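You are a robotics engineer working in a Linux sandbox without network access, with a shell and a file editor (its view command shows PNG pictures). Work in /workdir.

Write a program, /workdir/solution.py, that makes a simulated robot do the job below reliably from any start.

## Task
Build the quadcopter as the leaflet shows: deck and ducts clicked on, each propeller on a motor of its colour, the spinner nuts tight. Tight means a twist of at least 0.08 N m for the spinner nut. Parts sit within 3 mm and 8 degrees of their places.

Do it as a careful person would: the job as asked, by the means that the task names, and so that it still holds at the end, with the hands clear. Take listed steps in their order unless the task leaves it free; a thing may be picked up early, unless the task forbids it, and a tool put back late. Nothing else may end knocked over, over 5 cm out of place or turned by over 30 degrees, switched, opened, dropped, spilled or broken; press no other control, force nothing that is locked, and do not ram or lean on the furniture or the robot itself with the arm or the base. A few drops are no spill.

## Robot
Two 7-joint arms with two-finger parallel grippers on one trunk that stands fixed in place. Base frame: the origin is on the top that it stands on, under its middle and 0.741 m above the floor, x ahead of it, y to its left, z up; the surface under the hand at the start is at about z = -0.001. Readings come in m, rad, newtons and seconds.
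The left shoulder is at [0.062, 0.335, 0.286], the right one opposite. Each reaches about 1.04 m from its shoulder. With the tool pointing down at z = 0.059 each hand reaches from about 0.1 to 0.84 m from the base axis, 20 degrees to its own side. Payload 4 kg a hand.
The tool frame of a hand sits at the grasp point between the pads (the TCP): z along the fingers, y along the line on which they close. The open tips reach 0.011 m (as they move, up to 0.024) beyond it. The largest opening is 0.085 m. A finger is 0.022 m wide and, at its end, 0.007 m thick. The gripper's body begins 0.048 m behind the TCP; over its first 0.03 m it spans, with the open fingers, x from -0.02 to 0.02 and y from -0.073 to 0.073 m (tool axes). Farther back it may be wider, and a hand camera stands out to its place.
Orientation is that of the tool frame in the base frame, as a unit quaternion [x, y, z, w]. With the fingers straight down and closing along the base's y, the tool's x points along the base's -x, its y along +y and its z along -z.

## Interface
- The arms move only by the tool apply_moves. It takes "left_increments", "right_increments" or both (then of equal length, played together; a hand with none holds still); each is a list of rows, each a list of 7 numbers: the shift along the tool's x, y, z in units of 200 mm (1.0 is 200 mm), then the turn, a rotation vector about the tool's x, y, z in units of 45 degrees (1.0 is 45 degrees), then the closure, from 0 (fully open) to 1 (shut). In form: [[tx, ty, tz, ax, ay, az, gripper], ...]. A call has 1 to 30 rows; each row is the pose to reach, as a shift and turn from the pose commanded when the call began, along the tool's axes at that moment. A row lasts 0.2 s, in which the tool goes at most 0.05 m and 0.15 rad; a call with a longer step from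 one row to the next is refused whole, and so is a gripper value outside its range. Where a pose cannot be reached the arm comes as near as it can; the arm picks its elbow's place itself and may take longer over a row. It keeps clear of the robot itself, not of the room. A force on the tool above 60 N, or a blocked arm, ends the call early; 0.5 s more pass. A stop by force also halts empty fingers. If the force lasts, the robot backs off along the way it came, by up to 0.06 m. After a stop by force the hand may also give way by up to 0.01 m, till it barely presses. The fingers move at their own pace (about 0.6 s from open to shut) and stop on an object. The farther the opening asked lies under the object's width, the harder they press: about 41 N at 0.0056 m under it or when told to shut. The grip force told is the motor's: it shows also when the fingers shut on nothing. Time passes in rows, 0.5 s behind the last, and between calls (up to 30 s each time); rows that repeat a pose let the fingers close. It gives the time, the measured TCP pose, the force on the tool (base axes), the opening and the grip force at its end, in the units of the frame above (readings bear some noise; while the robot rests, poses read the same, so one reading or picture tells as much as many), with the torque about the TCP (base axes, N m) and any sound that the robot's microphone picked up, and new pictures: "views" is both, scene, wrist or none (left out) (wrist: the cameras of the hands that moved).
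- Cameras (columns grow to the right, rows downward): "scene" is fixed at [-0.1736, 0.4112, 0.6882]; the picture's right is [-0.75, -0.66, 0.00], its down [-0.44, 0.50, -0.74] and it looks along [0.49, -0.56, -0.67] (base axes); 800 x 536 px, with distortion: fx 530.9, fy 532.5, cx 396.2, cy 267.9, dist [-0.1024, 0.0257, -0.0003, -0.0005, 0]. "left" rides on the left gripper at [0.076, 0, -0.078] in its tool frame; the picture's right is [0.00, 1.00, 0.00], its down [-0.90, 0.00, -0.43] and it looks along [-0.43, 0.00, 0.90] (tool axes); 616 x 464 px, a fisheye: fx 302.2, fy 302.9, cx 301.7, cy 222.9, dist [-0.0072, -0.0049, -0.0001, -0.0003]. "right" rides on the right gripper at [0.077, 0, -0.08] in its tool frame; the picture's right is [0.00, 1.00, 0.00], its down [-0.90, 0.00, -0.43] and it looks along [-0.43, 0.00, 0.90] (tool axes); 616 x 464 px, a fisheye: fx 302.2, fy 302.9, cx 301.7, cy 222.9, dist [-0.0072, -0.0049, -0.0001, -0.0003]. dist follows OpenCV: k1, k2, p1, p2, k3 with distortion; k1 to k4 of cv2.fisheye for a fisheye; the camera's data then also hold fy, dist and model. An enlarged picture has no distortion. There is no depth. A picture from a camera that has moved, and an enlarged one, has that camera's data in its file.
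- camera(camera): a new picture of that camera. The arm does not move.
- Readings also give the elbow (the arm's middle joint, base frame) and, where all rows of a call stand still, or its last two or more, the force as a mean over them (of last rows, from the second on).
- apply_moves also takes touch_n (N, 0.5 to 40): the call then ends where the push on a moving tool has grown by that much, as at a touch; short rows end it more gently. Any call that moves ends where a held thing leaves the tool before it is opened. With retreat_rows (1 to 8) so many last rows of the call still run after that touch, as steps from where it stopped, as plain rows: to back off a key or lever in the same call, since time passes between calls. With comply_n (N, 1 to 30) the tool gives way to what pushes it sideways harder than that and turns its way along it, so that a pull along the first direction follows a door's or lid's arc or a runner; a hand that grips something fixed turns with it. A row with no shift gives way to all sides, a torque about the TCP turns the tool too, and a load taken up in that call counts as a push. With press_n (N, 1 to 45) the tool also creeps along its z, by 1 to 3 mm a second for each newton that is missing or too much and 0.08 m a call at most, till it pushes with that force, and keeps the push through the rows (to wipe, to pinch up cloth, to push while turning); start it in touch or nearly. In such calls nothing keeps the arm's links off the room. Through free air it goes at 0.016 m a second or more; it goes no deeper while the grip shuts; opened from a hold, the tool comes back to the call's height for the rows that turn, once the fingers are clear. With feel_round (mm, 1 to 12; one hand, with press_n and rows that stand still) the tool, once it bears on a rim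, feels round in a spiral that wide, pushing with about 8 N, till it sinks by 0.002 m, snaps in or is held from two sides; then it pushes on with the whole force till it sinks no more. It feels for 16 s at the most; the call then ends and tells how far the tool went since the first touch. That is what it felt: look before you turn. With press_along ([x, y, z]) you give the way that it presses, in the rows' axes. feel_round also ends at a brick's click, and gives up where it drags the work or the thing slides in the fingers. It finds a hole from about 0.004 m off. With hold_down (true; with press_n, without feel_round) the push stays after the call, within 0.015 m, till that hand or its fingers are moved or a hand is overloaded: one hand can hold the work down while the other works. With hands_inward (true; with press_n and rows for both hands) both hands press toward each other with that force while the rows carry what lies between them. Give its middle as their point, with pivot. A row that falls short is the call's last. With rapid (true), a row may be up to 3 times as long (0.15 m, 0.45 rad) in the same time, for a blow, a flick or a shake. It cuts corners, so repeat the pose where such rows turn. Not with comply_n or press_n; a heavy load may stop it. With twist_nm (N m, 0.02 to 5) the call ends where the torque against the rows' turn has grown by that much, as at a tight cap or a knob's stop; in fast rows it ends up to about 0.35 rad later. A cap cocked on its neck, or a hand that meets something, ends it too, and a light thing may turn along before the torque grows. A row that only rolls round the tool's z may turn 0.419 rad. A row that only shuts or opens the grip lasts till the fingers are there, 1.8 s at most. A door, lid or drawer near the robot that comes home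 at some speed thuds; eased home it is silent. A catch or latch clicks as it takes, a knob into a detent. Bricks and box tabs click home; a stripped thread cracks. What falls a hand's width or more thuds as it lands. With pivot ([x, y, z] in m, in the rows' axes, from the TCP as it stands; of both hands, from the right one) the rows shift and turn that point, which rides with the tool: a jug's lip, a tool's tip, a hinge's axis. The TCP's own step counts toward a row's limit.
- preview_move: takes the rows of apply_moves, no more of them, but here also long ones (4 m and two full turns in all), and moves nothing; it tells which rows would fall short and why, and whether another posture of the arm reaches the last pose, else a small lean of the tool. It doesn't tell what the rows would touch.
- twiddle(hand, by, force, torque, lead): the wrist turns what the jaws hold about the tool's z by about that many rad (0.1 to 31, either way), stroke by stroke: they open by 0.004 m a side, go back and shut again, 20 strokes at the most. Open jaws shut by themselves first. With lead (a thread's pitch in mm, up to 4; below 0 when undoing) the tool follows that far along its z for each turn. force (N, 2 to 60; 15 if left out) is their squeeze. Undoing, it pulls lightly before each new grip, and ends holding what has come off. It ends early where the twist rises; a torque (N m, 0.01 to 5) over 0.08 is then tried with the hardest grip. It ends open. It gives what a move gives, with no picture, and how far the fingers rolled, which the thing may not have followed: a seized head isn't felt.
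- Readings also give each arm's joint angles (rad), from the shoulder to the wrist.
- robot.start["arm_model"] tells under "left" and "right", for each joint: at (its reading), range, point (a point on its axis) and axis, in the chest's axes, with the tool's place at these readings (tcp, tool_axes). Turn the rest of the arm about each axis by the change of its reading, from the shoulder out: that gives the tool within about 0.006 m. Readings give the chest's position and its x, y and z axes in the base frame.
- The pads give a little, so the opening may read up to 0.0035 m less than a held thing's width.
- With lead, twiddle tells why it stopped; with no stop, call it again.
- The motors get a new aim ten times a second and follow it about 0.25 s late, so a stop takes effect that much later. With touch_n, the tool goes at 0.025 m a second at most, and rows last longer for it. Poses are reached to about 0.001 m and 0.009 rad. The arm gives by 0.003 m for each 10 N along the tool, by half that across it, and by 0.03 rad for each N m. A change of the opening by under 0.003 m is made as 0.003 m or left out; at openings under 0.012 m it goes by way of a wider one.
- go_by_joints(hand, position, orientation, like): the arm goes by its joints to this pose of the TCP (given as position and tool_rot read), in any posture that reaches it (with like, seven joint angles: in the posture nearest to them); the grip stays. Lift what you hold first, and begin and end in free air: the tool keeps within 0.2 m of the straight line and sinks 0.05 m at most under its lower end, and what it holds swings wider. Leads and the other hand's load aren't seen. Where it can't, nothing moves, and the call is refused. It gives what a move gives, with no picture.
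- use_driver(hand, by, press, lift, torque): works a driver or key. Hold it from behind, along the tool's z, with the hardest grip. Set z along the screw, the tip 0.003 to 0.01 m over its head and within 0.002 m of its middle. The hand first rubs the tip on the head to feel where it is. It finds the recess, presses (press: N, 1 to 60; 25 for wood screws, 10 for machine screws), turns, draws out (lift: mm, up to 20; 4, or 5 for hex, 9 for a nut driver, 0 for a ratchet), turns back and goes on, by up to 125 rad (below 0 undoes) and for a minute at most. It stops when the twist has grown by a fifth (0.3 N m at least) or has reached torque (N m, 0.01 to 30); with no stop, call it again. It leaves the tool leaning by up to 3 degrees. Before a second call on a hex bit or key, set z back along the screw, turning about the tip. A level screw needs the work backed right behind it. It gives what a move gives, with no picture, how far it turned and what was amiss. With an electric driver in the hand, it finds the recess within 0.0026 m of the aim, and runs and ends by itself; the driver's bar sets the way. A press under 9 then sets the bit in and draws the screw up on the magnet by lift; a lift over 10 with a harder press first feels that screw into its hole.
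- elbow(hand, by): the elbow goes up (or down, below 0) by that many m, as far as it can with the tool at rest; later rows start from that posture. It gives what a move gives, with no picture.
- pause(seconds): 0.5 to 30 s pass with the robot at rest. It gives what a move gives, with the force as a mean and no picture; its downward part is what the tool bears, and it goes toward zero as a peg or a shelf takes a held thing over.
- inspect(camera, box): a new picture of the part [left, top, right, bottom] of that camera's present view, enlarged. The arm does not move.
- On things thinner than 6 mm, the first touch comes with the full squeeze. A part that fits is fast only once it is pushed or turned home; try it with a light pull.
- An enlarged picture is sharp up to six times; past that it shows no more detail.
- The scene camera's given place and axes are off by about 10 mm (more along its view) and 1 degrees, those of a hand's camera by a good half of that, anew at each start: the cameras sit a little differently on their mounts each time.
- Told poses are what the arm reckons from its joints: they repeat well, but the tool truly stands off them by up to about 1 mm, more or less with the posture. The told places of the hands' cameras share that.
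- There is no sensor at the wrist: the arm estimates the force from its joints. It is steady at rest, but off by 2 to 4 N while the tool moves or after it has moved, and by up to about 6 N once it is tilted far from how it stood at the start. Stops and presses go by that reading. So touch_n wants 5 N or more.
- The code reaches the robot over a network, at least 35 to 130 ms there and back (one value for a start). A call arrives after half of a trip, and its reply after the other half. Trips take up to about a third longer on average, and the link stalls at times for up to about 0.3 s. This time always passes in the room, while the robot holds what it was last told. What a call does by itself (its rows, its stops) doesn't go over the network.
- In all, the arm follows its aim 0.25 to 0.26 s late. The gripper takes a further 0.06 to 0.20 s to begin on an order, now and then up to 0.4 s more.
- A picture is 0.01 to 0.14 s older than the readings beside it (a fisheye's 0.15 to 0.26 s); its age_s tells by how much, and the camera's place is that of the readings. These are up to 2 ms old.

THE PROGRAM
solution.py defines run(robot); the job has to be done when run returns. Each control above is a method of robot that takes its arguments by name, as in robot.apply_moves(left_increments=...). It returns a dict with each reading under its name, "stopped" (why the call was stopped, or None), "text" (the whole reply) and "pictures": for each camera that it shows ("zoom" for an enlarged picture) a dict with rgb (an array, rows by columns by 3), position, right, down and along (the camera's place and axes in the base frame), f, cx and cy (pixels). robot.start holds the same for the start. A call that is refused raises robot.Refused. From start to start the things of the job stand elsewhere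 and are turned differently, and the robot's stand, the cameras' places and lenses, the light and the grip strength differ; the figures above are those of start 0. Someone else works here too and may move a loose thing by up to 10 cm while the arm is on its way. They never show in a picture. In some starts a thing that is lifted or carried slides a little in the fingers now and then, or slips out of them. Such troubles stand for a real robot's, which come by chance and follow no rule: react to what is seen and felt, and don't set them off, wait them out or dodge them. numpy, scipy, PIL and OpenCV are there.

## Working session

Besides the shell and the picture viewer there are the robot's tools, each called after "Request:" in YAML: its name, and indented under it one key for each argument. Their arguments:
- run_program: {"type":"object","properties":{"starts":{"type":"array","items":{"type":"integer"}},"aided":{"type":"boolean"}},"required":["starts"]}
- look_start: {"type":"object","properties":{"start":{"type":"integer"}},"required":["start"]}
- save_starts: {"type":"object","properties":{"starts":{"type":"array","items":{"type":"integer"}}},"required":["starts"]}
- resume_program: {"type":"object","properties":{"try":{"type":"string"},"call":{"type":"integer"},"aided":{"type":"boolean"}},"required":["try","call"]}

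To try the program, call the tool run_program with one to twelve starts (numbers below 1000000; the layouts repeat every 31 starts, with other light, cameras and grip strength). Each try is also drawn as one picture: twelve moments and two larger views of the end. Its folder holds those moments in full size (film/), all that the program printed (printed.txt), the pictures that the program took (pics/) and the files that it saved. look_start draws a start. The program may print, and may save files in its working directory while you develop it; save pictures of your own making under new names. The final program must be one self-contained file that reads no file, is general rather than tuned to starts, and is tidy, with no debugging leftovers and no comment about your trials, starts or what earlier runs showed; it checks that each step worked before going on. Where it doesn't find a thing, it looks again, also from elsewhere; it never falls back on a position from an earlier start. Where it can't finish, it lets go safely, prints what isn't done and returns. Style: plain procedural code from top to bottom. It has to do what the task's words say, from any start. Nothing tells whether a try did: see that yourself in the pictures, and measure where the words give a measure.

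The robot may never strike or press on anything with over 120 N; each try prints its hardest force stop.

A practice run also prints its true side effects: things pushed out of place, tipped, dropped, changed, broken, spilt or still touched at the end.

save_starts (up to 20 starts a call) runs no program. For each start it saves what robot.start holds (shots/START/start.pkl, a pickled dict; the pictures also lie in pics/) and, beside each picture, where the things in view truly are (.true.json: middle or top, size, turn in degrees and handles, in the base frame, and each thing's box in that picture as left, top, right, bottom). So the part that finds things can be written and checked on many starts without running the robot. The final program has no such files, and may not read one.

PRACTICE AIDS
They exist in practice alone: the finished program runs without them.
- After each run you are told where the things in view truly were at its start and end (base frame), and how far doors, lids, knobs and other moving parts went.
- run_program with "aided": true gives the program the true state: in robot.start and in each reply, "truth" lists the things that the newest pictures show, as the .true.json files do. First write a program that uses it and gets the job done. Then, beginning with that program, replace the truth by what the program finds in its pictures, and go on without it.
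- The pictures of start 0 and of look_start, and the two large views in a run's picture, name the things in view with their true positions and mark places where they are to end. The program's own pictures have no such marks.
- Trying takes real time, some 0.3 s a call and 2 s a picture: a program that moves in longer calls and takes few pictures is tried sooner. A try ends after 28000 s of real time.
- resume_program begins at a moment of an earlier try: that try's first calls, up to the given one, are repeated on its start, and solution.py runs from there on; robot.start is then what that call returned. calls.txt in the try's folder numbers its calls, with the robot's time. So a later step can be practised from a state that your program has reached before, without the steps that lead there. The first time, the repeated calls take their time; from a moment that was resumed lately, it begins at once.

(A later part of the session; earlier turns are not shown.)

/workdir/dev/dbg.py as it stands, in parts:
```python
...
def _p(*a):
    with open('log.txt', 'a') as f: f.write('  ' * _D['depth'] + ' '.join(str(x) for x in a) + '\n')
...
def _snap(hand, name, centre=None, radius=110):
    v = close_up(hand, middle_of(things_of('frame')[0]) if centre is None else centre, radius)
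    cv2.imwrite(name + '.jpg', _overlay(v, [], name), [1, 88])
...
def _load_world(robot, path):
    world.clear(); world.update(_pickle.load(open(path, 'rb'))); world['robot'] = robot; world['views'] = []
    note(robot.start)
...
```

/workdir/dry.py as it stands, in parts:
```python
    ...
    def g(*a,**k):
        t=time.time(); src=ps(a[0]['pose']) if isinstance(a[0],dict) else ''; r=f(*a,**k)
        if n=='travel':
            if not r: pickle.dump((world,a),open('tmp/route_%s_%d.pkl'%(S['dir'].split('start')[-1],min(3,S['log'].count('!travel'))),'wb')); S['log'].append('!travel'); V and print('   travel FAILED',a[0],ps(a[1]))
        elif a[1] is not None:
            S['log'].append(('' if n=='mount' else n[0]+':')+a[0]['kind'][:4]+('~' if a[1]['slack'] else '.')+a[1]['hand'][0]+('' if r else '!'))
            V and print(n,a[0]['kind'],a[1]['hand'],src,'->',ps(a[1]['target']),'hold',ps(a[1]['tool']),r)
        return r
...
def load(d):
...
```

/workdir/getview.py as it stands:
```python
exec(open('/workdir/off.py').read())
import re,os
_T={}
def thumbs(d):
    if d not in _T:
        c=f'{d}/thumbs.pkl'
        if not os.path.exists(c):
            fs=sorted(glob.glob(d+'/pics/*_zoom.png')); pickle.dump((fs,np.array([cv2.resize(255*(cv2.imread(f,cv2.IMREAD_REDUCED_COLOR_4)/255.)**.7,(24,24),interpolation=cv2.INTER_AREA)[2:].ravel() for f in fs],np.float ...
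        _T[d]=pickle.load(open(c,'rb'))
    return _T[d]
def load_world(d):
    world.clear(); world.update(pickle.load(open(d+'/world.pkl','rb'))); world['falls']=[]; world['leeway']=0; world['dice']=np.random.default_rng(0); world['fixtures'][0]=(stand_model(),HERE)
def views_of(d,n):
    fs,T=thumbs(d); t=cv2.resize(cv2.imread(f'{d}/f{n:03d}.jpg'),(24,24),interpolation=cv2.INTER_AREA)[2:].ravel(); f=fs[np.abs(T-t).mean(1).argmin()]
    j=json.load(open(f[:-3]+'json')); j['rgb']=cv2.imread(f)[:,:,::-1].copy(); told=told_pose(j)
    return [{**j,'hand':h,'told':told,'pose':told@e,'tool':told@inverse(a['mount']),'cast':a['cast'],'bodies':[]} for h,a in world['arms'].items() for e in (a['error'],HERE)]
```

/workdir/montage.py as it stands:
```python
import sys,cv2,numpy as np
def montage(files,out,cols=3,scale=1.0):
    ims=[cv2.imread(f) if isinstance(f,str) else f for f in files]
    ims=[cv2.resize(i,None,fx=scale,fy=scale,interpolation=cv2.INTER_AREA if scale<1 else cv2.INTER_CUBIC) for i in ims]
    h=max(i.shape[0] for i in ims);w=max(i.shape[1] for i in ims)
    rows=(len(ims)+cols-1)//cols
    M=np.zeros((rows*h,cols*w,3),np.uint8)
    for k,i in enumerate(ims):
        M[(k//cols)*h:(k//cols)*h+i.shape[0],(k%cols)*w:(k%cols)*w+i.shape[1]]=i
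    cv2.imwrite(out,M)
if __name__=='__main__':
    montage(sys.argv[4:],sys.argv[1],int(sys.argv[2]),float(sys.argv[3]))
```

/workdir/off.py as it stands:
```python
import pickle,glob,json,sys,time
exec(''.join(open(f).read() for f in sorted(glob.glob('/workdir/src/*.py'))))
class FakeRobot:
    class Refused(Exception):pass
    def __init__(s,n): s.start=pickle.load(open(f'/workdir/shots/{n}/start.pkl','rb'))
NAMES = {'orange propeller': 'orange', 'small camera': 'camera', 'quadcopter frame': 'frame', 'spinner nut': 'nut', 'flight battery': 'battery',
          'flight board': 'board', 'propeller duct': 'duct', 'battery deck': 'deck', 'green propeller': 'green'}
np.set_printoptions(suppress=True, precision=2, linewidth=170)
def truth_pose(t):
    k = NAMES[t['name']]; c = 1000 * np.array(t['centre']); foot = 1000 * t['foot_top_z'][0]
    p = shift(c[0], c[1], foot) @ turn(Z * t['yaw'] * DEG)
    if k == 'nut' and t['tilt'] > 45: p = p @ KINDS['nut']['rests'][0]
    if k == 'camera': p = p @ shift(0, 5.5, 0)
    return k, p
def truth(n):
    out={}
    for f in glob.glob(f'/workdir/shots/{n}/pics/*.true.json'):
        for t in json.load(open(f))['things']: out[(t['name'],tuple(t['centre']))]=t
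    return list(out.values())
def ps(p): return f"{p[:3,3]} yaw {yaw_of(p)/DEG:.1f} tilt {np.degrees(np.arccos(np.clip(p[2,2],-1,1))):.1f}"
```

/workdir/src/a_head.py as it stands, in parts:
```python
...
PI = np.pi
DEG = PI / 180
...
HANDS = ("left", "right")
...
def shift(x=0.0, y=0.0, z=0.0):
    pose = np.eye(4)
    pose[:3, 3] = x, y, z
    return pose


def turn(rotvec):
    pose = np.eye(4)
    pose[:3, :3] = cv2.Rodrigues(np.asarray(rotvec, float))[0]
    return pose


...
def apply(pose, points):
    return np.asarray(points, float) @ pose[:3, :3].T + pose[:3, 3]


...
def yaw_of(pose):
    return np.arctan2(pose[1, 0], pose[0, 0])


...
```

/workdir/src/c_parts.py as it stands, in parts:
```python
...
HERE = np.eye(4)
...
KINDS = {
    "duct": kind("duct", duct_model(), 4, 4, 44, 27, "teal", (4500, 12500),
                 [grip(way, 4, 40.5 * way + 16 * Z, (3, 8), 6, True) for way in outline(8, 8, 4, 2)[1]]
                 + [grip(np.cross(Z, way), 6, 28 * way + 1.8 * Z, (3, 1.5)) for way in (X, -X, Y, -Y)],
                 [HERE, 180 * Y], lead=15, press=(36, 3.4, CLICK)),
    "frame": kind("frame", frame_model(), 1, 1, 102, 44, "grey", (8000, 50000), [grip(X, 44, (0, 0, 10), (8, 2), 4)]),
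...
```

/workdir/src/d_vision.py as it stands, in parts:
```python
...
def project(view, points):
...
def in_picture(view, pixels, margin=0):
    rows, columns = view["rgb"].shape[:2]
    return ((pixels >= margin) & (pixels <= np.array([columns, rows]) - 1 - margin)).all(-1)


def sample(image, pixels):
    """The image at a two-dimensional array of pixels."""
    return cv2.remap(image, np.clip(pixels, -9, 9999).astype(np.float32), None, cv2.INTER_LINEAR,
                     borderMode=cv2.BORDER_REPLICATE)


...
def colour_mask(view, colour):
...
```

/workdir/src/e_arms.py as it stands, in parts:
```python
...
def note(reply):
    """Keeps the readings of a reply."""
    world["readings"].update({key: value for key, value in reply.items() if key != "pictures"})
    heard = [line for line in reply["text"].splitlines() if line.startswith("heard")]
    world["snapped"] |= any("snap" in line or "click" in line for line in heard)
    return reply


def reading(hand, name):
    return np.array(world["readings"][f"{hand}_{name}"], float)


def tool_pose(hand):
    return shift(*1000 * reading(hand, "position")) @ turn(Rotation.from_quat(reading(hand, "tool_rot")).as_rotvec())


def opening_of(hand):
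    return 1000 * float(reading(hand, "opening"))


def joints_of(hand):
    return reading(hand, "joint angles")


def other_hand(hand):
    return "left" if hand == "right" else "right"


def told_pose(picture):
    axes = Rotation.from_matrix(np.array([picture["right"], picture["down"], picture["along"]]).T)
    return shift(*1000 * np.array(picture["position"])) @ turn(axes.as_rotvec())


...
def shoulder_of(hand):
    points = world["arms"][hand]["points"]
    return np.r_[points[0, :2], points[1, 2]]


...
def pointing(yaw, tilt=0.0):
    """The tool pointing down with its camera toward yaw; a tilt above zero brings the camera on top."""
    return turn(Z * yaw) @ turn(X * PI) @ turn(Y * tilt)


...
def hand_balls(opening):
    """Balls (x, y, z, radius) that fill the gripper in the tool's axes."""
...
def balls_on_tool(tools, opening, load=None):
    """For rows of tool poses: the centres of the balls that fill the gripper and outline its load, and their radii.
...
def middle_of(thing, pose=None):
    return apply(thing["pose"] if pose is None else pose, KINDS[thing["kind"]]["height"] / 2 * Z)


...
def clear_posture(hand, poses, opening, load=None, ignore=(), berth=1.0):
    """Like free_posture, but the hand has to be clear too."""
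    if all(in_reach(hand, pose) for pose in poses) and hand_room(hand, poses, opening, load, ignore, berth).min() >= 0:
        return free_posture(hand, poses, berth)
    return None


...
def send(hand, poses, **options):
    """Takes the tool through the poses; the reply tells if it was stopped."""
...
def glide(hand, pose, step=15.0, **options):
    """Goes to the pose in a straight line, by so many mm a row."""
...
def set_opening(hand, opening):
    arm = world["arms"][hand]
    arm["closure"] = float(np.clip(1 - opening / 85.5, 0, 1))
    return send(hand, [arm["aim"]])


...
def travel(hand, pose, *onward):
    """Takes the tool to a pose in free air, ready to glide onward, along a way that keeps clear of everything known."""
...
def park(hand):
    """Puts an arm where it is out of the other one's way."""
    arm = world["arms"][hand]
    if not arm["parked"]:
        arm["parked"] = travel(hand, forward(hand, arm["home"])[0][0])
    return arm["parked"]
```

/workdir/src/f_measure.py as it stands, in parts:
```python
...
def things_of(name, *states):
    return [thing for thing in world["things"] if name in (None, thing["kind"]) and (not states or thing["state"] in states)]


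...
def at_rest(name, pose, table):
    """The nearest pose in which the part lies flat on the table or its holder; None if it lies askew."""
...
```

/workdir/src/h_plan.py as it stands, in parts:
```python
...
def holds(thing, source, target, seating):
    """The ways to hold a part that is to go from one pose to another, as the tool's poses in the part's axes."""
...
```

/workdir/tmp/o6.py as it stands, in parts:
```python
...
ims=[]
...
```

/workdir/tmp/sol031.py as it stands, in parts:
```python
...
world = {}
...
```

```bash
cd /workdir && cat > tmp/cal.py <<'E'
import sys; A=sys.argv[1:]; sys.argv=sys.argv[:1]
exec(open('/workdir/dry.py').read())
for d in A:
    load(d); out=[]
    for hand in HANDS:
        o=''
        for name in ('duct','deck','battery','frame','board'):
            o+=' '+name[:2]
            for thing in things_of(name,'loose'):
                middle=middle_of(thing); bearing = np.arctan2(*(middle - shoulder_of(hand))[1::-1])
                stands = [shift(*middle) @ pointing(bearing + yaw * DEG, tilt * DEG) @ shift(-aside, 0, -height) for yaw, tilt, aside, height in
                  ((0, 0, 30, 190), (115, 0, 0, 75), (0, 0, 0, 75), (-115, 0, 0, 75), (-90, -18, 0, 85), (-90, 25, 0, 85),
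                   (0, 25, 0, 85), (0, -18, 0, 85),(90,25,0,85),(90,-18,0,85))]
                ok=[clear_posture(hand, [stand], 85, berth=10) is not None for stand in stands]
                o+=' %d/%d'%(sum(ok[:8]),sum(ok))
        out.append(hand[0]+':'+o)
    print(d[-8:],*out,flush=True)
E
for n in 21 22 23 24 26 27 28 29 30; do echo runs/036_start$n; done >> worlds.txt; echo tmp/w_start25 >> worlds.txt; python3 tmp/cal.py $(cat worlds.txt)
```

```text
4_start0 l: du 8/10 6/8 2/3 6/8 de 0/0 ba 1/1 fr 8/10 bo 7/9 r: du 8/10 6/7 5/6 7/9 de 1/1 ba 1/2 fr 7/9 bo 8/10
4_start1 l: du 7/9 7/9 5/6 2/3 de 5/6 ba 0/0 fr 8/9 bo 0/0 r: du 5/5 8/10 5/6 5/5 de 1/1 ba 3/3 fr 7/9 bo 2/2
5_start2 l: du 8/10 7/9 7/8 4/5 de 1/1 ba 1/1 fr 8/10 bo 6/7 r: du 8/10 8/10 1/1 5/6 de 2/3 ba 0/0 fr 7/9 bo 6/7
4_start3 l: du 7/9 7/9 1/1 6/7 de 1/1 ba 1/1 fr 8/10 bo 8/10 r: du 8/10 7/8 6/7 0/0 de 1/2 ba 2/3 fr 8/10 bo 7/8
4_start4 l: du 1/2 7/9 6/8 7/9 de 1/1 ba 0/0 fr 1/1 bo 0/0 r: du 1/1 7/9 5/7 6/7 de 7/9 ba 6/8 fr 7/9 bo 2/3
7_start5 l: du 8/10 8/10 6/7 6/8 de 0/0 ba 0/0 fr 6/7 bo 1/2 r: du 7/9 8/10 6/7 2/3 de 0/0 ba 3/4 fr 7/9 bo 0/0
5_start6 l: du 1/1 8/10 7/9 6/8 de 0/0 ba 0/0 fr 7/8 bo 0/0 r: du 8/10 8/10 7/8 6/8 de 1/1 ba 2/3 fr 4/6 bo 0/0
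7_start7 l: du 5/6 1/1 5/5 1/1 de 0/0 ba 0/0 fr 1/1 bo 0/0 r: du 1/1 7/9 2/3 6/7 de 3/4 ba 6/8 fr 7/9 bo 1/1
5_start8 l: du 7/9 7/9 6/7 1/1 de 6/7 ba 6/7 fr 8/10 bo 1/1 r: du 7/9 1/1 6/8 5/6 de 6/7 ba 1/1 fr 8/10 bo 0/1
5_start9 l: du 1/2 8/10 7/9 8/10 de 0/0 ba 0/0 fr 7/9 bo 6/7 r: du 1/1 8/10 7/8 7/9 de 0/0 ba 1/2 fr 7/9 bo 1/1
_start10 l: du 8/10 5/6 7/9 3/4 de 0/0 ba 8/10 fr 8/10 bo 2/3 r: du 4/6 4/5 8/10 6/7 de 0/0 ba 8/10 fr 7/9 bo 0/0
_start11 l: du 6/7 8/10 6/8 6/7 de 0/0 ba 1/2 fr 1/1 bo 0/0 r: du 1/1 7/9 6/7 5/6 de 0/0 ba 1/1 fr 7/9 bo 0/0
_start12 l: du 5/6 2/2 4/5 4/4 de 0/0 ba 6/7 fr 6/8 bo 6/7 r: du 5/6 2/3 0/0 8/10 de 1/2 ba 4/6 fr 7/9 bo 1/2
_start13 l: du 8/10 5/6 4/5 1/1 de 3/4 ba 5/6 fr 8/10 bo 8/9 r: du 6/8 3/4 4/5 3/4 de 1/1 ba 1/1 fr 8/10 bo 7/9
_start14 l: du 7/9 7/9 6/7 4/6 de 2/3 ba 8/10 fr 8/10 bo 6/7 r: du 7/8 6/7 2/2 6/7 de 1/1 ba 7/9 fr 8/10 bo 6/8
_start15 l: du 6/7 6/8 6/7 0/0 de 1/1 ba 1/1 fr 8/10 bo 2/3 r: du 6/7 8/10 6/7 2/3 de 1/2 ba 1/2 fr 8/10 bo 1/1
_start16 l: du 7/9 8/10 5/6 6/7 de 0/0 ba 0/0 fr 7/8 bo 7/9 r: du 7/9 8/10 5/6 6/7 de 1/2 ba 3/4 fr 4/6 bo 7/9
_start17 l: du 8/9 7/9 6/7 5/6 de 0/0 ba 0/0 fr 1/1 bo 0/0 r: du 7/9 6/8 5/6 4/5 de 0/0 ba 6/8 fr 7/9 bo 7/9
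_start18 l: du 8/10 6/7 7/9 3/4 de 6/7 ba 1/1 fr 8/10 bo 6/7 r: du 8/10 3/4 8/10 6/7 de 1/1 ba 1/2 fr 8/10 bo 6/7
_start19 l: du 8/10 7/9 5/6 4/5 de 1/1 ba 1/1 fr 8/9 bo 2/3 r: du 8/10 7/9 6/7 7/9 de 3/4 ba 1/2 fr 7/9 bo 0/0
_start20 l: du 5/6 8/10 7/9 6/7 de 3/4 ba 0/0 fr 8/9 bo 8/10 r: du 4/5 8/10 7/9 6/7 de 1/1 ba 0/0 fr 7/9 bo 7/9
_start21 l: du 7/9 5/7 2/3 6/8 de 1/1 ba 1/1 fr 8/10 bo 8/9 r: du 8/10 6/7 6/7 7/9 de 2/3 ba 5/6 fr 7/9 bo 6/7
_start22 l: du 7/9 6/7 6/7 1/1 de 4/6 ba 1/1 fr 8/10 bo 1/1 r: du 8/10 1/1 6/7 2/3 de 1/1 ba 1/1 fr 7/9 bo 2/3
_start23 l: du 6/8 8/10 6/8 6/7 de 0/0 ba 0/0 fr 7/8 bo 1/2 r: du 1/1 8/10 5/6 6/7 de 0/0 ba 1/2 fr 7/9 bo 0/0
_start24 l: du 5/7 7/9 5/6 6/8 de 1/2 ba 7/8 fr 8/10 bo 0/0 r: du 0/0 8/10 5/6 8/10 de 0/0 ba 3/4 fr 7/9 bo 0/0
_start26 l: du 7/9 6/7 4/5 3/4 de 5/6 ba 1/2 fr 8/10 bo 8/10 r: du 8/10 6/7 5/6 6/7 de 6/7 ba 0/0 fr 7/9 bo 7/9
_start27 l: du 8/10 7/9 6/7 6/8 de 6/7 ba 7/9 fr 8/10 bo 1/1 r: du 8/10 8/10 1/1 8/10 de 3/3 ba 3/5 fr 7/9 bo 1/2
_start28 l: du 7/9 6/8 1/1 6/7 de 7/9 ba 1/1 fr 8/10 bo 8/10 r: du 7/9 1/1 3/4 7/8 de 3/5 ba 1/2 fr 8/10 bo 7/9
_start29 l: du 4/5 8/10 3/4 6/7 de 0/0 ba 0/0 fr 6/7 bo 0/0 r: du 1/1 7/9 5/6 5/6 de 1/2 ba 2/3 fr 7/9 bo 0/0
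_start30 l: du 7/9 5/6 6/7 2/3 de 1/2 ba 1/1 fr 8/10 bo 6/7 r: du 8/10 6/7 6/8 6/7 de 0/0 ba 1/2 fr 7/9 bo 1/1
_start25 l: du 0/0 0/0 0/0 3/3 de 0/0 ba 0/0 fr 0/0 bo 0/0 r: du 1/1 0/0 1/1 2/3 de 7/9 ba 6/8 fr 7/9 bo 7/9
```

```bash
cd /workdir && cat > tmp/w21.py <<'E'
import sys; sys.argv=sys.argv[:1]
exec(open('/workdir/dry.py').read())
load('runs/036_start21'); R=world['room']
nut=min(things_of('nut'),key=lambda t:t['pose'][1,3])
for p,yaw,nf,want in (((337.72,-462.72,5.85),-6.9,0,(-19.94,9.47,6.96)),((313.6,-468.79,5.8),-10.1,1,(-19.74,15.15,9.5)),((314.2,-467.76,6.92),-10.6,3,(-19.94,13.72,5.82))):
    nut['pose']=shift(*p)@turn(Z*yaw*DEG)@turn(Y*PI/2); nut['failures']=[('x',HERE)]*nf
    H=holds(nut,at_rest('nut',nut['pose'],world['table']),shift(0,0,world['table'])@KINDS['nut']['rests'][0],False)
    h=min(H,key=lambda h:np.linalg.norm(h['tool'][:3,3]-want)); g=nut['pose']@h['tool']
    c,r=balls_on_tool([g],39.2); d=c[0]@R['axes'][:,1]-R['right']-r; k=np.argsort(d)[:4]
    print(h['tool'][:3,3],h['cost'],'middle',middle_of(nut)@R['axes'][:,1]-R['right'],'skew',np.degrees(np.arcsin(g[:3,1]@R['axes'][:,1])),d[k],hand_balls(39.2)[k].tolist(), 'grasp',g[:3,3], 'closing',h['tool'][:3,1])
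E
python3 tmp/w21.py; python3 montage.py tmp/m.png 3 0.6 runs/036_start21/f227.jpg runs/036_start21/f267.jpg runs/036_start21/f271.jpg
```

```text
[-19.94   8.7    7.17] 5.208461709295046 middle 15.512564419322302 skew 4.900000000000001 [-18.18   2.14   2.57   4.  ] [[81.0, 0.0, -98.0, 22.0], [10.0, -25.6, 21.957768199232888, 1.0], [10.0, -20.6, 21.957768199232888, 1.0], [7.5, -23.1, 17.957768199232888, 3.5]] grasp [ 345.88 -454.94   25.79] closing [-0.   -0.26 -0.97]
[-19.74  14.35   9.5 ] 5.382184390226854 middle 14.468011596471456 skew 23.099999999999994 [-33.04  -6.14   1.54   3.44] [[81.0, 0.0, -98.0, 22.0], [57.0, -30.0, -155.0, 22.0], [10.0, -25.6, 21.957768199232888, 1.0], [7.5, -23.1, 17.957768199232888, 3.5]] grasp [ 325.47 -456.33   25.54] closing [-0. -0. -1.]
[-19.94  12.95   6.03] 6.867046393005129 middle 15.25091462989326 skew 8.600000000000001 [-13.92   4.74   5.49   6.73] [[81.0, 0.0, -98.0, 22.0], [10.0, -25.6, 21.957768199232888, 1.0], [10.0, -20.6, 21.957768199232888, 1.0], [7.5, -23.1, 17.957768199232888, 3.5]] grasp [ 322.51 -456.14   26.86] closing [-0.   -0.26 -0.97]
```

View /workdir/tmp/m.png

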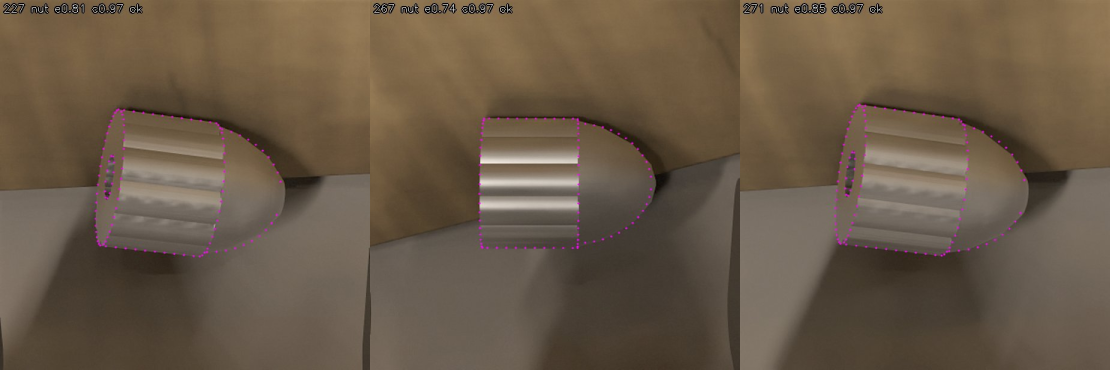

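```bash
cd /workdir && cat > tmp/w21b.py <<'E'
exec(open('/workdir/getview.py').read())
d='runs/036_start21'; load_world(d); R=world['room']; ims=[]
for n,k in ((227,2),(267,2),(271,0),(309,0),(310,0),(311,0)):
    v=views_of(d,n)[k]; im=(255*(v['rgb'][:,:,::-1]/255.)**.7).astype(np.uint8).copy()
    for off,col in ((0,(0,0,255)),(5,(0,255,0)),(-5,(255,0,0))):
        P=np.array([R['axes']@[dep,R['right']+off,world['arms'][v['hand']]['table']] for dep in np.arange(150,290,1.)])
        for u in project(v,P): cv2.circle(im,(int(u[0]),int(u[1])),2,col,-1)
    ims.append(cv2.resize(im,(400,400))); print(n,v['pose'][:3,3],v['pose'][:3,3]@R['axes'][:,1]-R['right'])
cv2.imwrite('tmp/m.png',np.vstack([np.hstack(ims[:3]),np.hstack(ims[3:])]))
E
python3 tmp/w21b.py
```

```text
227 [ 329.35 -334.43   74.29] 146.03990552133212
267 [ 345.1  -346.63   95.68] 130.6065759699115
271 [ 313.26 -341.8    73.53] 142.47778791295917
309 [ 317.34 -434.26  213.93] 51.46944353017369
310 [ 368.63 -392.88  299.83] 80.25293978025616
311 [ 425.88 -275.25  225.83] 181.9899289488343
```

View /workdir/tmp/m.png

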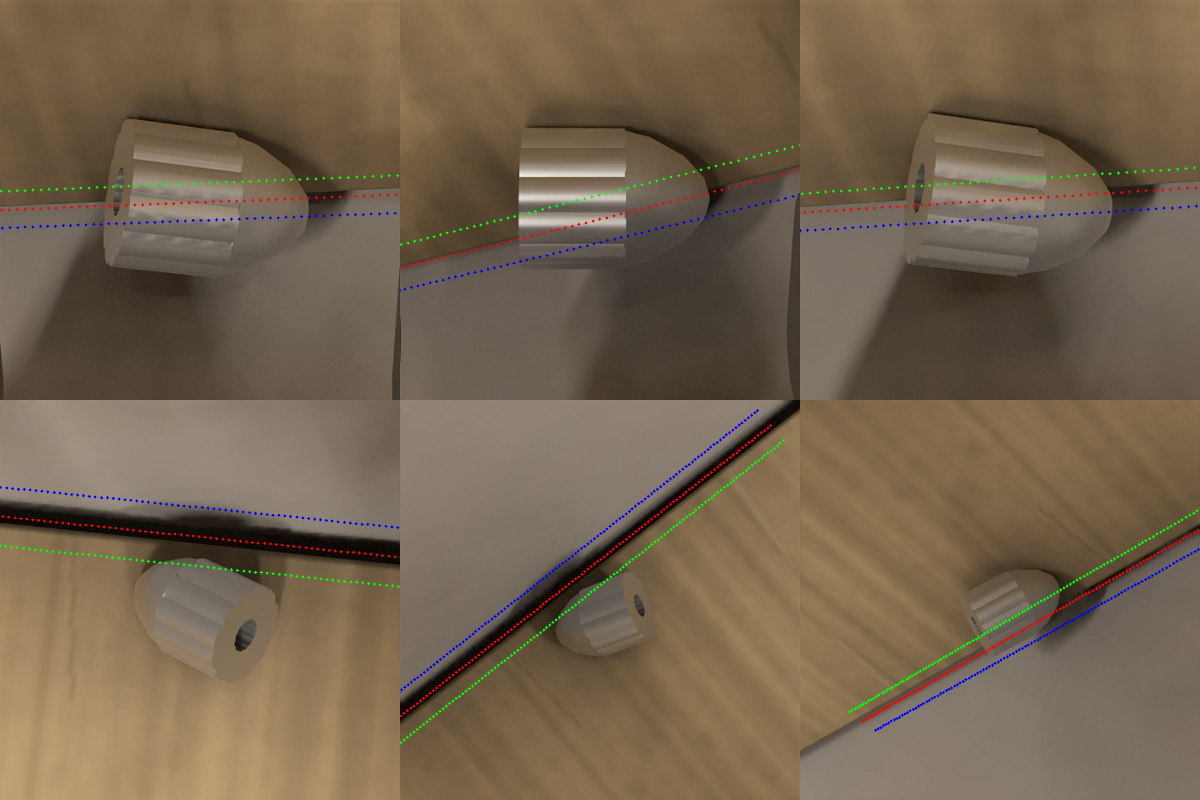

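```bash
cd /workdir && cat > tmp/gw.py <<'E'
exec(open('/workdir/getview.py').read())
for d in sorted(glob.glob('runs/031_*')+glob.glob('runs/036_*')+['runs/025_start20','runs/026_start32','runs/026_start42']):
    if not glob.glob(d+'/pics/*_zoom.png'): continue
    load_world(d); R=world['room']; L=open(d+'/log.txt').read().split('\n')
    for i,l in enumerate(L):
        m=re.match(r'\s*> take_hold <(\w+) loose \[(.*?)\].*<plan (\w+) w([\d.]+) o([\d.]+)',l)
        if not m: continue
        p=np.array(m[2].split(),float)
        if p@R['axes'][:,1]-R['right']>45: continue
        n=None
        for j in range(i+1,i+14):
            if '< take_hold' in L[j] or '< relocate' in L[j]: break
            f=re.match(r'\s*fit (\d+) ',L[j]); n=int(f[1]) if f else n
            t=re.match(r"\s*#\d+ apply_moves \{'touch_n': 7\} pos \[(.*?)\] F (\[.*?\])",L[j])
            if t and n:
                v=views_of(d,n)[0 if m[3]=='left' else 2]; g=v['tool']@shift(0,0,22); e=np.array(t[1].split(),float)-g[:3,3]
                c,r=balls_on_tool([g],float(m[5])); dd=c[0]@R['axes'][:,1]-R['right']-r; B=hand_balls(float(m[5])); k=np.where(r>4,dd,1e3).argmin()
                print(d[5:],m[1],m[3][0],'err(dep,side,z)',e@R['axes'],'F',np.array(eval(t[2]))@R['axes'],'STOP' if 'STOP' in L[j] else '    ','tip %.1f'%dd[r<4].min(),'body %.1f'%dd[k],B[k].round(),'lean %.0f'%np.degrees(np.arccos(-g[2,2])),'camup %.1f'%g[2,0],'tipz %.1f'%((c[0,:,2]-r).min()-world['arms'][m[3]]['table']),flush=True); break
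E
python3 tmp/gw.py 2>&1 | sed 's/  */ /g'
```

```text
036_start21 nut r err(dep,side,z) [0.64 2.36 1.79] F [-0.61 5.79 4.1 ] tip 2.8 body 10.8 [ 0. 27. 13. 6.] lean 30 camup -0.5 tipz 2.4
036_start21 nut r err(dep,side,z) [2.21 2.26 1.17] F [-0.21 2.2 2.2 ] STOP tip 2.8 body 3.1 [-41. 0. -93. 20.] lean 20 camup -0.3 tipz 3.3
036_start21 nut r err(dep,side,z) [1.44 1.6 1.47] F [1.2 2.08 2. ] STOP tip 3.2 body 4.0 [-41. 0. -93. 20.] lean 20 camup -0.3 tipz 3.2
036_start21 nut l err(dep,side,z) [ 0.24 -0.29 -0.44] F [-2.35 2.29 0.5 ] tip 5.8 body 13.6 [ 0. 27. 13. 6.] lean 30 camup -0.5 tipz 2.9
036_start28 battery r err(dep,side,z) [-0.43 0.76 0.42] F [ 2.02 -0.06 1.6 ] tip 23.5 body 13.3 [-41. 0. -93. 20.] lean 20 camup -0.3 tipz 18.3
036_start28 nut r err(dep,side,z) [-0.27 1.94 -0.23] F [-0.1 3.37 2.5 ] tip 1.5 body 1.4 [-41. 0. -93. 20.] lean 20 camup -0.3 tipz 3.0
036_start30 nut l err(dep,side,z) [2.4 1.21 0.63] F [3.1 7.55 1.9 ] tip -0.7 body 5.2 [ 0. -24. 14. 6.] lean 60 camup 0.9 tipz 3.0
```

```bash
cd /workdir && cat build.py dev/t10.py dev/t8.py; cat tmp/resume.txt; grep -n "< survey" -A2 runs/036_start21/log.txt; grep -n "ADVANCE" runs/036_start21/log.txt | head -3; grep -n "STOP" runs/022*/log.txt | cut -c1-200 | head; df -h /workdir | tail -1
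```

```text
import sys,glob
s=''.join(open(f).read() for f in sorted(glob.glob('/workdir/src/*.py')))
for d in sys.argv[1:]: s+='\n\n'+open(f'/workdir/dev/{d}.py').read()
open('/workdir/solution.py','w').write(s)
compile(s,'solution.py','exec');print(len(s.splitlines()),'lines')
_RUN, _CALL = open('/workdir/tmp/resume.txt').read().split()
def set_up(robot):
    _load_world(robot, f'/workdir/runs/{_RUN}/world.pkl')
    st = _pickle.load(open(f'/workdir/runs/{_RUN}/state{_CALL}.pkl', 'rb')); st.pop('jobs'); world.update(st); note(robot.start)
    for h, a in world['arms'].items():
        a.update(aim=tool_pose(h), samples=0, closure=1 - opening_of(h) / 85.5, parked=np.abs(joints_of(h) - a['home']).max() < 0.3, load=None)
    _D['calls'] = int(_CALL)
def draw_map(): pass
def survey(): _save_world('world.pkl')
_build = build
def build(steps):
    for jobs in steps:
        jobs[:] = [(n, s) for n, s in jobs if not any(gap(t['on_frame'], s)[0] < 5 for t in things_of(n, 'seated'))]
    for jobs in steps[:4]: jobs.clear()
    _build(steps)
def build(steps):
    survey()
    world["site"] = things_of("frame")[0]["pose"]
    for k in range(14):
        if things_of(None, "lost"): find_lost()
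        todo = [t for t in things_of("nut", "loose") if t["pose"][2, 2] < 0.9]
        _p('==== ADVANCE', ['nut'] * len(todo))
        if not todo: break
        t = todo[k % len(todo)]
        plan = plan_handier(t, can_stand_up)
        relocate(t, plan) if plan else make_room([t])
033_start50 703
238:< survey None  (287.3s)
239-TIME 227.9 calls 122 real 287
240-THING duct loose [370.24  57.27  -2.39] yaw 77.6 tilt 0.1
260:==== ADVANCE ['camera', 'board'] call 122
289:==== ADVANCE ['camera', 'board'] call 140
336:==== ADVANCE ['board'] call 166
7:  #4 go_by_joints  pos [ 603.4 -336.8   70.4] F [-2.1, -0.4, 0.7] M [0.05, -0.17, -0.15] open 0.0 33.4 STOP ['the right forearm leant on something, up to 40 N', 'stopped (right hand): the arm was bl
11:#7 apply_moves {'touch_n': 5} pos [ 599.  -333.7   55.2] F [-0.8, -2.5, 1.2] M [0.21, -0.04, 0.0] open 0.0 33.8 STOP ['the right forearm leant on something, up to 19 N', "stopped in row 3 (right ha
14:#9 apply_moves {} pos [ 599.8 -331.3   50.7] F [-1.6, -1.4, 0.6] M [0.14, -0.16, -0.08] open 0.0 33.4 STOP ['the right forearm leant on something, up to 39 N', 'stopped in row 6 (right hand): the a
/dev/vda        252G   14G   68G  18% /
```

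```bash
cd /workdir && cat > dev/t11.py <<'E'
def _resume(robot, run):
    _load_world(robot, f'/workdir/runs/{run}/world.pkl'); note(robot.start)
    for k in ('inside', 'leaflets', 'clutter'):
        if world['room'][k].shape[0] == 300: world['room'][k] = np.pad(world['room'][k], ((40, 0), (10, 0)), mode='edge')[:330, :440]
    for h, a in world['arms'].items():
        a.update(aim=tool_pose(h), samples=0, closure=1 - opening_of(h) / 85.5, parked=np.abs(joints_of(h) - a['home']).max() < 0.3, load=None)
    world["site"] = things_of("frame")[0]["pose"]
def set_up(robot): _resume(robot, '036_start21')
def draw_map(): pass
E
cat > dev/t12.py <<'E'
def build(steps):
    R = world['room']; A = R['axes']; hand = 'right'; park('left'); yaw = yaw_of(A)
    for opening, cam, tilt, z in ((39, 90, -30, 28), (39, 90, -30, 50), (39, -90, 60, 27), (39, -90, 60, 50), (0, -90, 60, 50), (0, -90, 70, 90)):
        set_opening(hand, opening)
        P = lambda s: shift(*A @ [120, R['right'] + s, world['table'] + z]) @ pointing(yaw + cam * DEG, tilt * DEG)
        if not travel(hand, P(55), P(30)):
            hand = other_hand(hand); park(other_hand(hand)); set_opening(hand, opening)
            if not travel(hand, P(55), P(30)): _p('PROBE no way', cam, tilt); continue
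        def clear():
            c, r = balls_on_tool([tool_pose(hand)], opening_of(hand)); d = c[0] @ A[:, 1] - R['right'] - r
            return d[r < 4].min(), d[r > 4].min()
        s0 = 55 - clear()[0]
        for s in np.arange(10, -9, -1.5):
            send(hand, [P(s0 + s)] * 4)
            f = reading(hand, 'wrist_force') @ A
            _p('PROBE', hand, opening, cam, tilt, z, 'want %.1f tip %.1f body %.1f' % (s, *clear()), f, reading(hand, 'moment'))
            if f[1] > 11: break
        _snap(hand, f'p{opening}_{tilt}_{z}', apply(tool_pose(hand), [0, 0, 23]), 40)
        glide(hand, P(55))
E
python3 build.py dbg t11 t12
```

```text
2490 lines
```

Request:
resume_program:
  try: "036_start21"
  call: 122

```text
start 21: the program ran to its end; ended at 303 s after 55 calls; force stops 0; side effects: none; picture: runs/039_start21/film.png
truly, at the start (base frame, m): quadcopter frame middle [0.379, -0.124, 0.02], turned -123.0 degrees; flight board middle [0.174, -0.075, 0.005], turned 1.0 degrees; small camera middle [0.516, -0.01, 0.012], turned -5.0 degrees; flight battery middle [0.329, -0.375, 0.012], turned -150.0 degrees; orange propeller middle [0.396, -0.292, 0.019], turned -77.0 degrees; green propeller middle [0.437, -0.283, 0.019], turned -77.0 degrees; green propeller middle [0.478, -0.274, 0.019], turned -77.0 degrees; orange propeller middle [0.519, -0.265, 0.019], turned -77.0 degrees; battery deck middle [0.552, -0.363, 0.005], turned -125.0 degrees; propeller duct middle [0.211, 0.049, 0.012], turned 170.0 degrees; propeller duct middle [0.373, 0.058, 0.012], turned -13.0 degrees; propeller duct middle [0.446, 0.232, 0.012], turned 89.0 degrees; propeller duct middle [0.166, 0.176, 0.012], turned 82.0 degrees; spinner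 nut middle [0.647, -0.336, 0.006], turned -169.0 degrees; spinner nut middle [0.474, 0.043, 0.006], turned -3.0 degrees; spinner nut middle [0.56, -0.191, 0.006], turned -11.0 degrees
truly, at the end (base frame, m): quadcopter frame middle [0.379, -0.124, 0.02], turned -123.0 degrees; flight board middle [0.174, -0.075, 0.005], turned 1.0 degrees; small camera middle [0.516, -0.01, 0.012], turned -5.0 degrees; flight battery middle [0.329, -0.375, 0.012], turned -150.0 degrees; orange propeller middle [0.396, -0.292, 0.019], turned -77.0 degrees; green propeller middle [0.437, -0.283, 0.019], turned -77.0 degrees; green propeller middle [0.478, -0.274, 0.019], turned -77.0 degrees; orange propeller middle [0.519, -0.265, 0.019], turned -77.0 degrees; battery deck middle [0.552, -0.363, 0.005], turned -125.0 degrees; propeller duct middle [0.211, 0.049, 0.012], turned 170.0 degrees; propeller duct middle [0.373, 0.058, 0.012], turned -13.0 degrees; propeller duct middle [0.446, 0.232, 0.012], turned 89.0 degrees; propeller duct middle [0.166, 0.176, 0.012], turned 82.0 degrees; spinner nut middle [0.647, -0.336, 0.006], turned -169.0 degrees; spinner nut middle [0.474, 0.043, 0.006], turned -3.0 degrees; spinner nut middle [0.56, -0.191, 0.006], turned -11.0 degrees
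Not fitted: camera, flight board, deck, battery, duct, duct, duct, duct, orange propeller, green propeller, orange propeller, green propeller, spinner nut, spinner nut, spinner nut, spinner nut.
```

```bash
cd /workdir && grep "PROBE\|STOP" runs/039_start21/log.txt | cut -c1-170; python3 montage.py tmp/m.png 3 0.6 runs/039_start21/p*.jpg
```

```text
PROBE no way 90 -30
PROBE no way 90 -30
PROBE left 39 -90 60 27 want 10.0 tip 10.4 body 18.2 [-1.52  3.64  2.2 ] [ 0.15 -0.35  0.22]
PROBE left 39 -90 60 27 want 8.5 tip 9.0 body 16.8 [-1.78  3.39  3.  ] [ 0.27 -0.27  0.24]
PROBE left 39 -90 60 27 want 7.0 tip 7.8 body 15.6 [-2.18  3.89  2.7 ] [ 0.22 -0.32  0.34]
PROBE left 39 -90 60 27 want 5.5 tip 5.7 body 13.5 [-1.81  4.62  1.7 ] [ 0.16 -0.37  0.34]
PROBE left 39 -90 60 27 want 4.0 tip 5.5 body 13.3 [-1.78  7.39  2.7 ] [ 0.16 -0.36  0.31]
PROBE left 39 -90 60 27 want 2.5 tip 5.4 body 13.2 [-2.05 11.15  3.9 ] [ 0.11 -0.38  0.3 ]
PROBE left 39 -90 60 50 want 10.0 tip 10.4 body 18.2 [-2.86  2.71  3.3 ] [ 0.45 -0.21  0.4 ]
PROBE left 39 -90 60 50 want 8.5 tip 8.7 body 16.5 [-3.45  2.85  3.6 ] [ 0.54 -0.24  0.48]
PROBE left 39 -90 60 50 want 7.0 tip 7.3 body 15.1 [-2.83  2.4   2.8 ] [ 0.47 -0.17  0.39]
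PROBE left 39 -90 60 50 want 5.5 tip 5.9 body 13.7 [-1.75  3.07  2.4 ] [ 0.25 -0.08  0.27]
PROBE left 39 -90 60 50 want 4.0 tip 5.4 body 13.2 [-1.11  7.65  3.7 ] [ 0.16 -0.07  0.12]
PROBE left 39 -90 60 50 want 2.5 tip 5.5 body 13.3 [-1.07 12.25  4.9 ] [ 0.08 -0.07  0.09]
PROBE left 0 -90 60 50 want 10.0 tip 10.0 body 17.7 [-0.41 -0.01  3.2 ] [ 0.54 -0.09 -0.02]
PROBE left 0 -90 60 50 want 8.5 tip 8.5 body 16.3 [-1.33 -0.41  2.1 ] [ 0.44 -0.13  0.15]
PROBE left 0 -90 60 50 want 7.0 tip 7.4 body 15.2 [-1.56  0.36  3.  ] [ 0.54 -0.17  0.14]
PROBE left 0 -90 60 50 want 5.5 tip 5.6 body 13.4 [-1.66  0.38  2.6 ] [ 0.49 -0.21  0.18]
PROBE left 0 -90 60 50 want 4.0 tip 5.4 body 13.2 [-1.72  4.09  3.3 ] [ 0.37 -0.2   0.18]
PROBE left 0 -90 60 50 want 2.5 tip 5.4 body 13.2 [-1.84  8.02  4.6 ] [ 0.36 -0.24  0.19]
PROBE left 0 -90 60 50 want 1.0 tip 5.4 body 13.2 [-1.12 17.81  8.6 ] [ 0.3  -0.24  0.19]
PROBE left 0 -90 70 90 want 10.0 tip 9.3 body 16.2 [-2.16  2.65  2.8 ] [ 0.46 -0.23  0.18]
PROBE left 0 -90 70 90 want 8.5 tip 7.9 body 14.7 [-2.63  3.28  2.6 ] [ 0.42 -0.31  0.26]
PROBE left 0 -90 70 90 want 7.0 tip 6.6 body 13.5 [-2.02  3.24  2.1 ] [ 0.31 -0.28  0.19]
PROBE left 0 -90 70 90 want 5.5 tip 5.3 body 12.2 [-1.57  3.85  2.2 ] [ 0.3  -0.23  0.14]
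PROBE left 0 -90 70 90 want 4.0 tip 5.0 body 11.9 [-0.38  6.35  2.4 ] [ 0.21 -0.21  0.12]
PROBE left 0 -90 70 90 want 2.5 tip 5.0 body 11.9 [-0.94 11.51  4.1 ] [ 0.2  -0.21  0.13]
```

View /workdir/tmp/m.png

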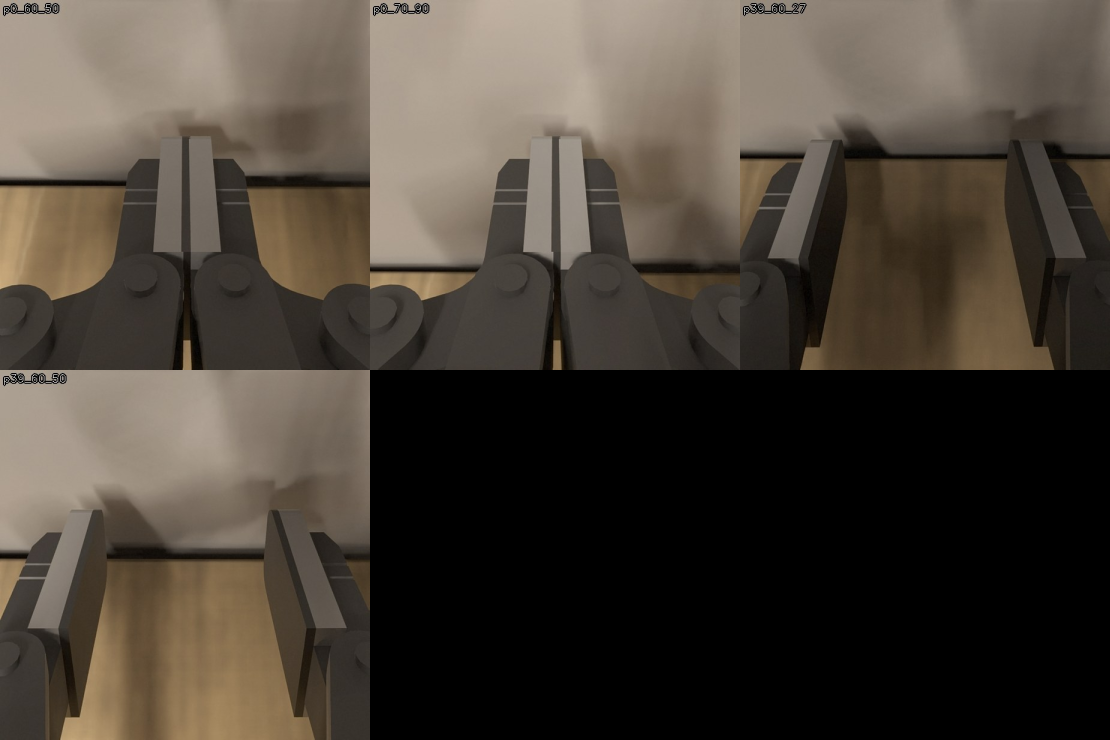

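```bash
cd /workdir
cat > tmp/edge.py <<'E'
exec(open('/workdir/getview.py').read())
for d in sorted(glob.glob('runs/036_*')+glob.glob('runs/033_*')):
    load_world(d); R=world['room']; A=R['axes']; out={0:[],1:[]}
    for f in sorted(glob.glob(d+'/pics/*t.png'))[2:16]:
        h='left' if 'left' in f else 'right'; a=world['arms'][h]
        if not a['calibrated']: continue
        j=json.load(open(f[:-3]+'json')); j['rgb']=cv2.imread(f)[:,:,::-1].copy(); v={**j,'pose':told_pose(j)@a['error'],'cast':a['cast']}
        off=np.arange(-14,14.1,0.5)
        for k in (0,1):
            S=np.arange(R['front']+80,R['back']-30,8.) if k==0 else np.arange(R['right']+20,R['right']+900,8.)
            P=np.array([[A@([s,R['right']+o,a['table']] if k==0 else [R['back']-o,s,a['table']]) for o in off] for s in S])
            U=project(v,P); ok=in_picture(v,U,20).all(1)&(np.linalg.norm(P[:,0]-v['pose'][:3,3],axis=1)<520)
            w=sample(colour_mask(v,'wood'),U)>127; ok&=w[:,-8:].all(1)&~w[:,:8].any(1)
            c=sample(v['rgb'].astype(np.float32),U); s=c[...,0]*np.exp(-a['cast'][0])-c[...,2]*np.exp(-a['cast'][1]); g=np.diff(ndimage.gaussian_filter1d(s,2,axis=1),axis=1)
            out[k]+=[(S[i],off[g[i].argmax()]+.25) for i in np.flatnonzero(ok)]
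    s=d[5:]
    for k in (0,1):
        o=np.array(out[k]).reshape(-1,2)
        if len(o)>10:
            o=o[np.argsort(o[:,0])]; s+=' | %s'%('right','back')[k]+''.join(' %d:%.1f'%(np.median(p[:,0]),np.median(p[:,1])) for p in np.array_split(o,3))+' mad %.1f'%np.median(np.abs(o[:,1]-np.median(o[:,1])))
    print(s)
E
python3 tmp/edge.py
```

```text
033_start32 | right 107:-1.2 279:0.2 447:0.2 mad 1.0 | back 117:-0.2 181:-0.2 301:0.2 mad 0.0
033_start34 | right 126:-0.2 278:-1.2 446:-2.2 mad 1.0
033_start35 | right 219:-1.2 395:-0.8 567:0.2 mad 0.5 | back -721:1.2 -181:-0.2 -69:0.8 mad 0.5
033_start36 | right 126:-1.2 298:-0.8 494:-0.2 mad 0.5 | back 58:-1.5 118:-1.2 198:0.2 mad 0.5
033_start39 | right 132:-1.2 316:-0.2 460:0.2 mad 1.0
033_start41 | right 154:-0.2 302:-0.8 486:-2.2 mad 1.0 | back -471:-2.5 -427:-2.8 -387:-2.2 mad 0.5
033_start46 | right 142:0.2 310:-0.8 494:-2.8 mad 1.5
033_start50 | right 138:-0.2 334:-0.8 566:-0.8 mad 1.0 | back -510:-0.5 13:-0.8 189:0.2 mad 1.0
036_start21 | right 118:0.8 302:0.2 474:0.2 mad 0.5
036_start22 | right 136:0.8 304:0.2 456:-0.2 mad 1.0
036_start23 | right 205:-1.8 397:-1.8 565:-1.8 mad 0.0 | back 44:-2.2 124:-2.2 204:-2.2 mad 0.0
036_start24 | right 124:-1.8 308:-0.8 476:0.2 mad 1.0 | back 124:0.0 220:0.2 316:1.0 mad 0.5
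036_start25
036_start26 | right 188:-0.8 368:-1.2 512:-1.5 mad 1.0 | back -360:-2.8 -164:-2.8 276:-1.2 mad 0.5
036_start27 | right 198:-0.8 350:-1.8 562:-2.2 mad 0.5 | back -444:-1.8 99:-1.8 219:-1.2 mad 0.5
036_start28 | right 158:1.8 302:-0.2 422:-1.8 mad 1.5
036_start29 | right 19:-0.2 179:-0.2 363:-0.2 mad 0.5 | back -181:0.2 -9:0.8 86:1.2 mad 0.5
036_start30 | right 115:0.2 303:-0.5 475:-1.8 mad 1.0 | back -390:0.2 -362:-1.8 -322:-1.8 mad 1.0
036_start67 | right 94:0.2 254:-1.2 454:-0.8 mad 1.0 | back 54:-1.8 118:-0.8 202:0.5 mad 0.8
036_start81 | right 223:-1.8 343:-1.2 515:-1.2 mad 0.0 | back 21:-0.2 113:-0.2 201:-0.2 mad 0.5
```

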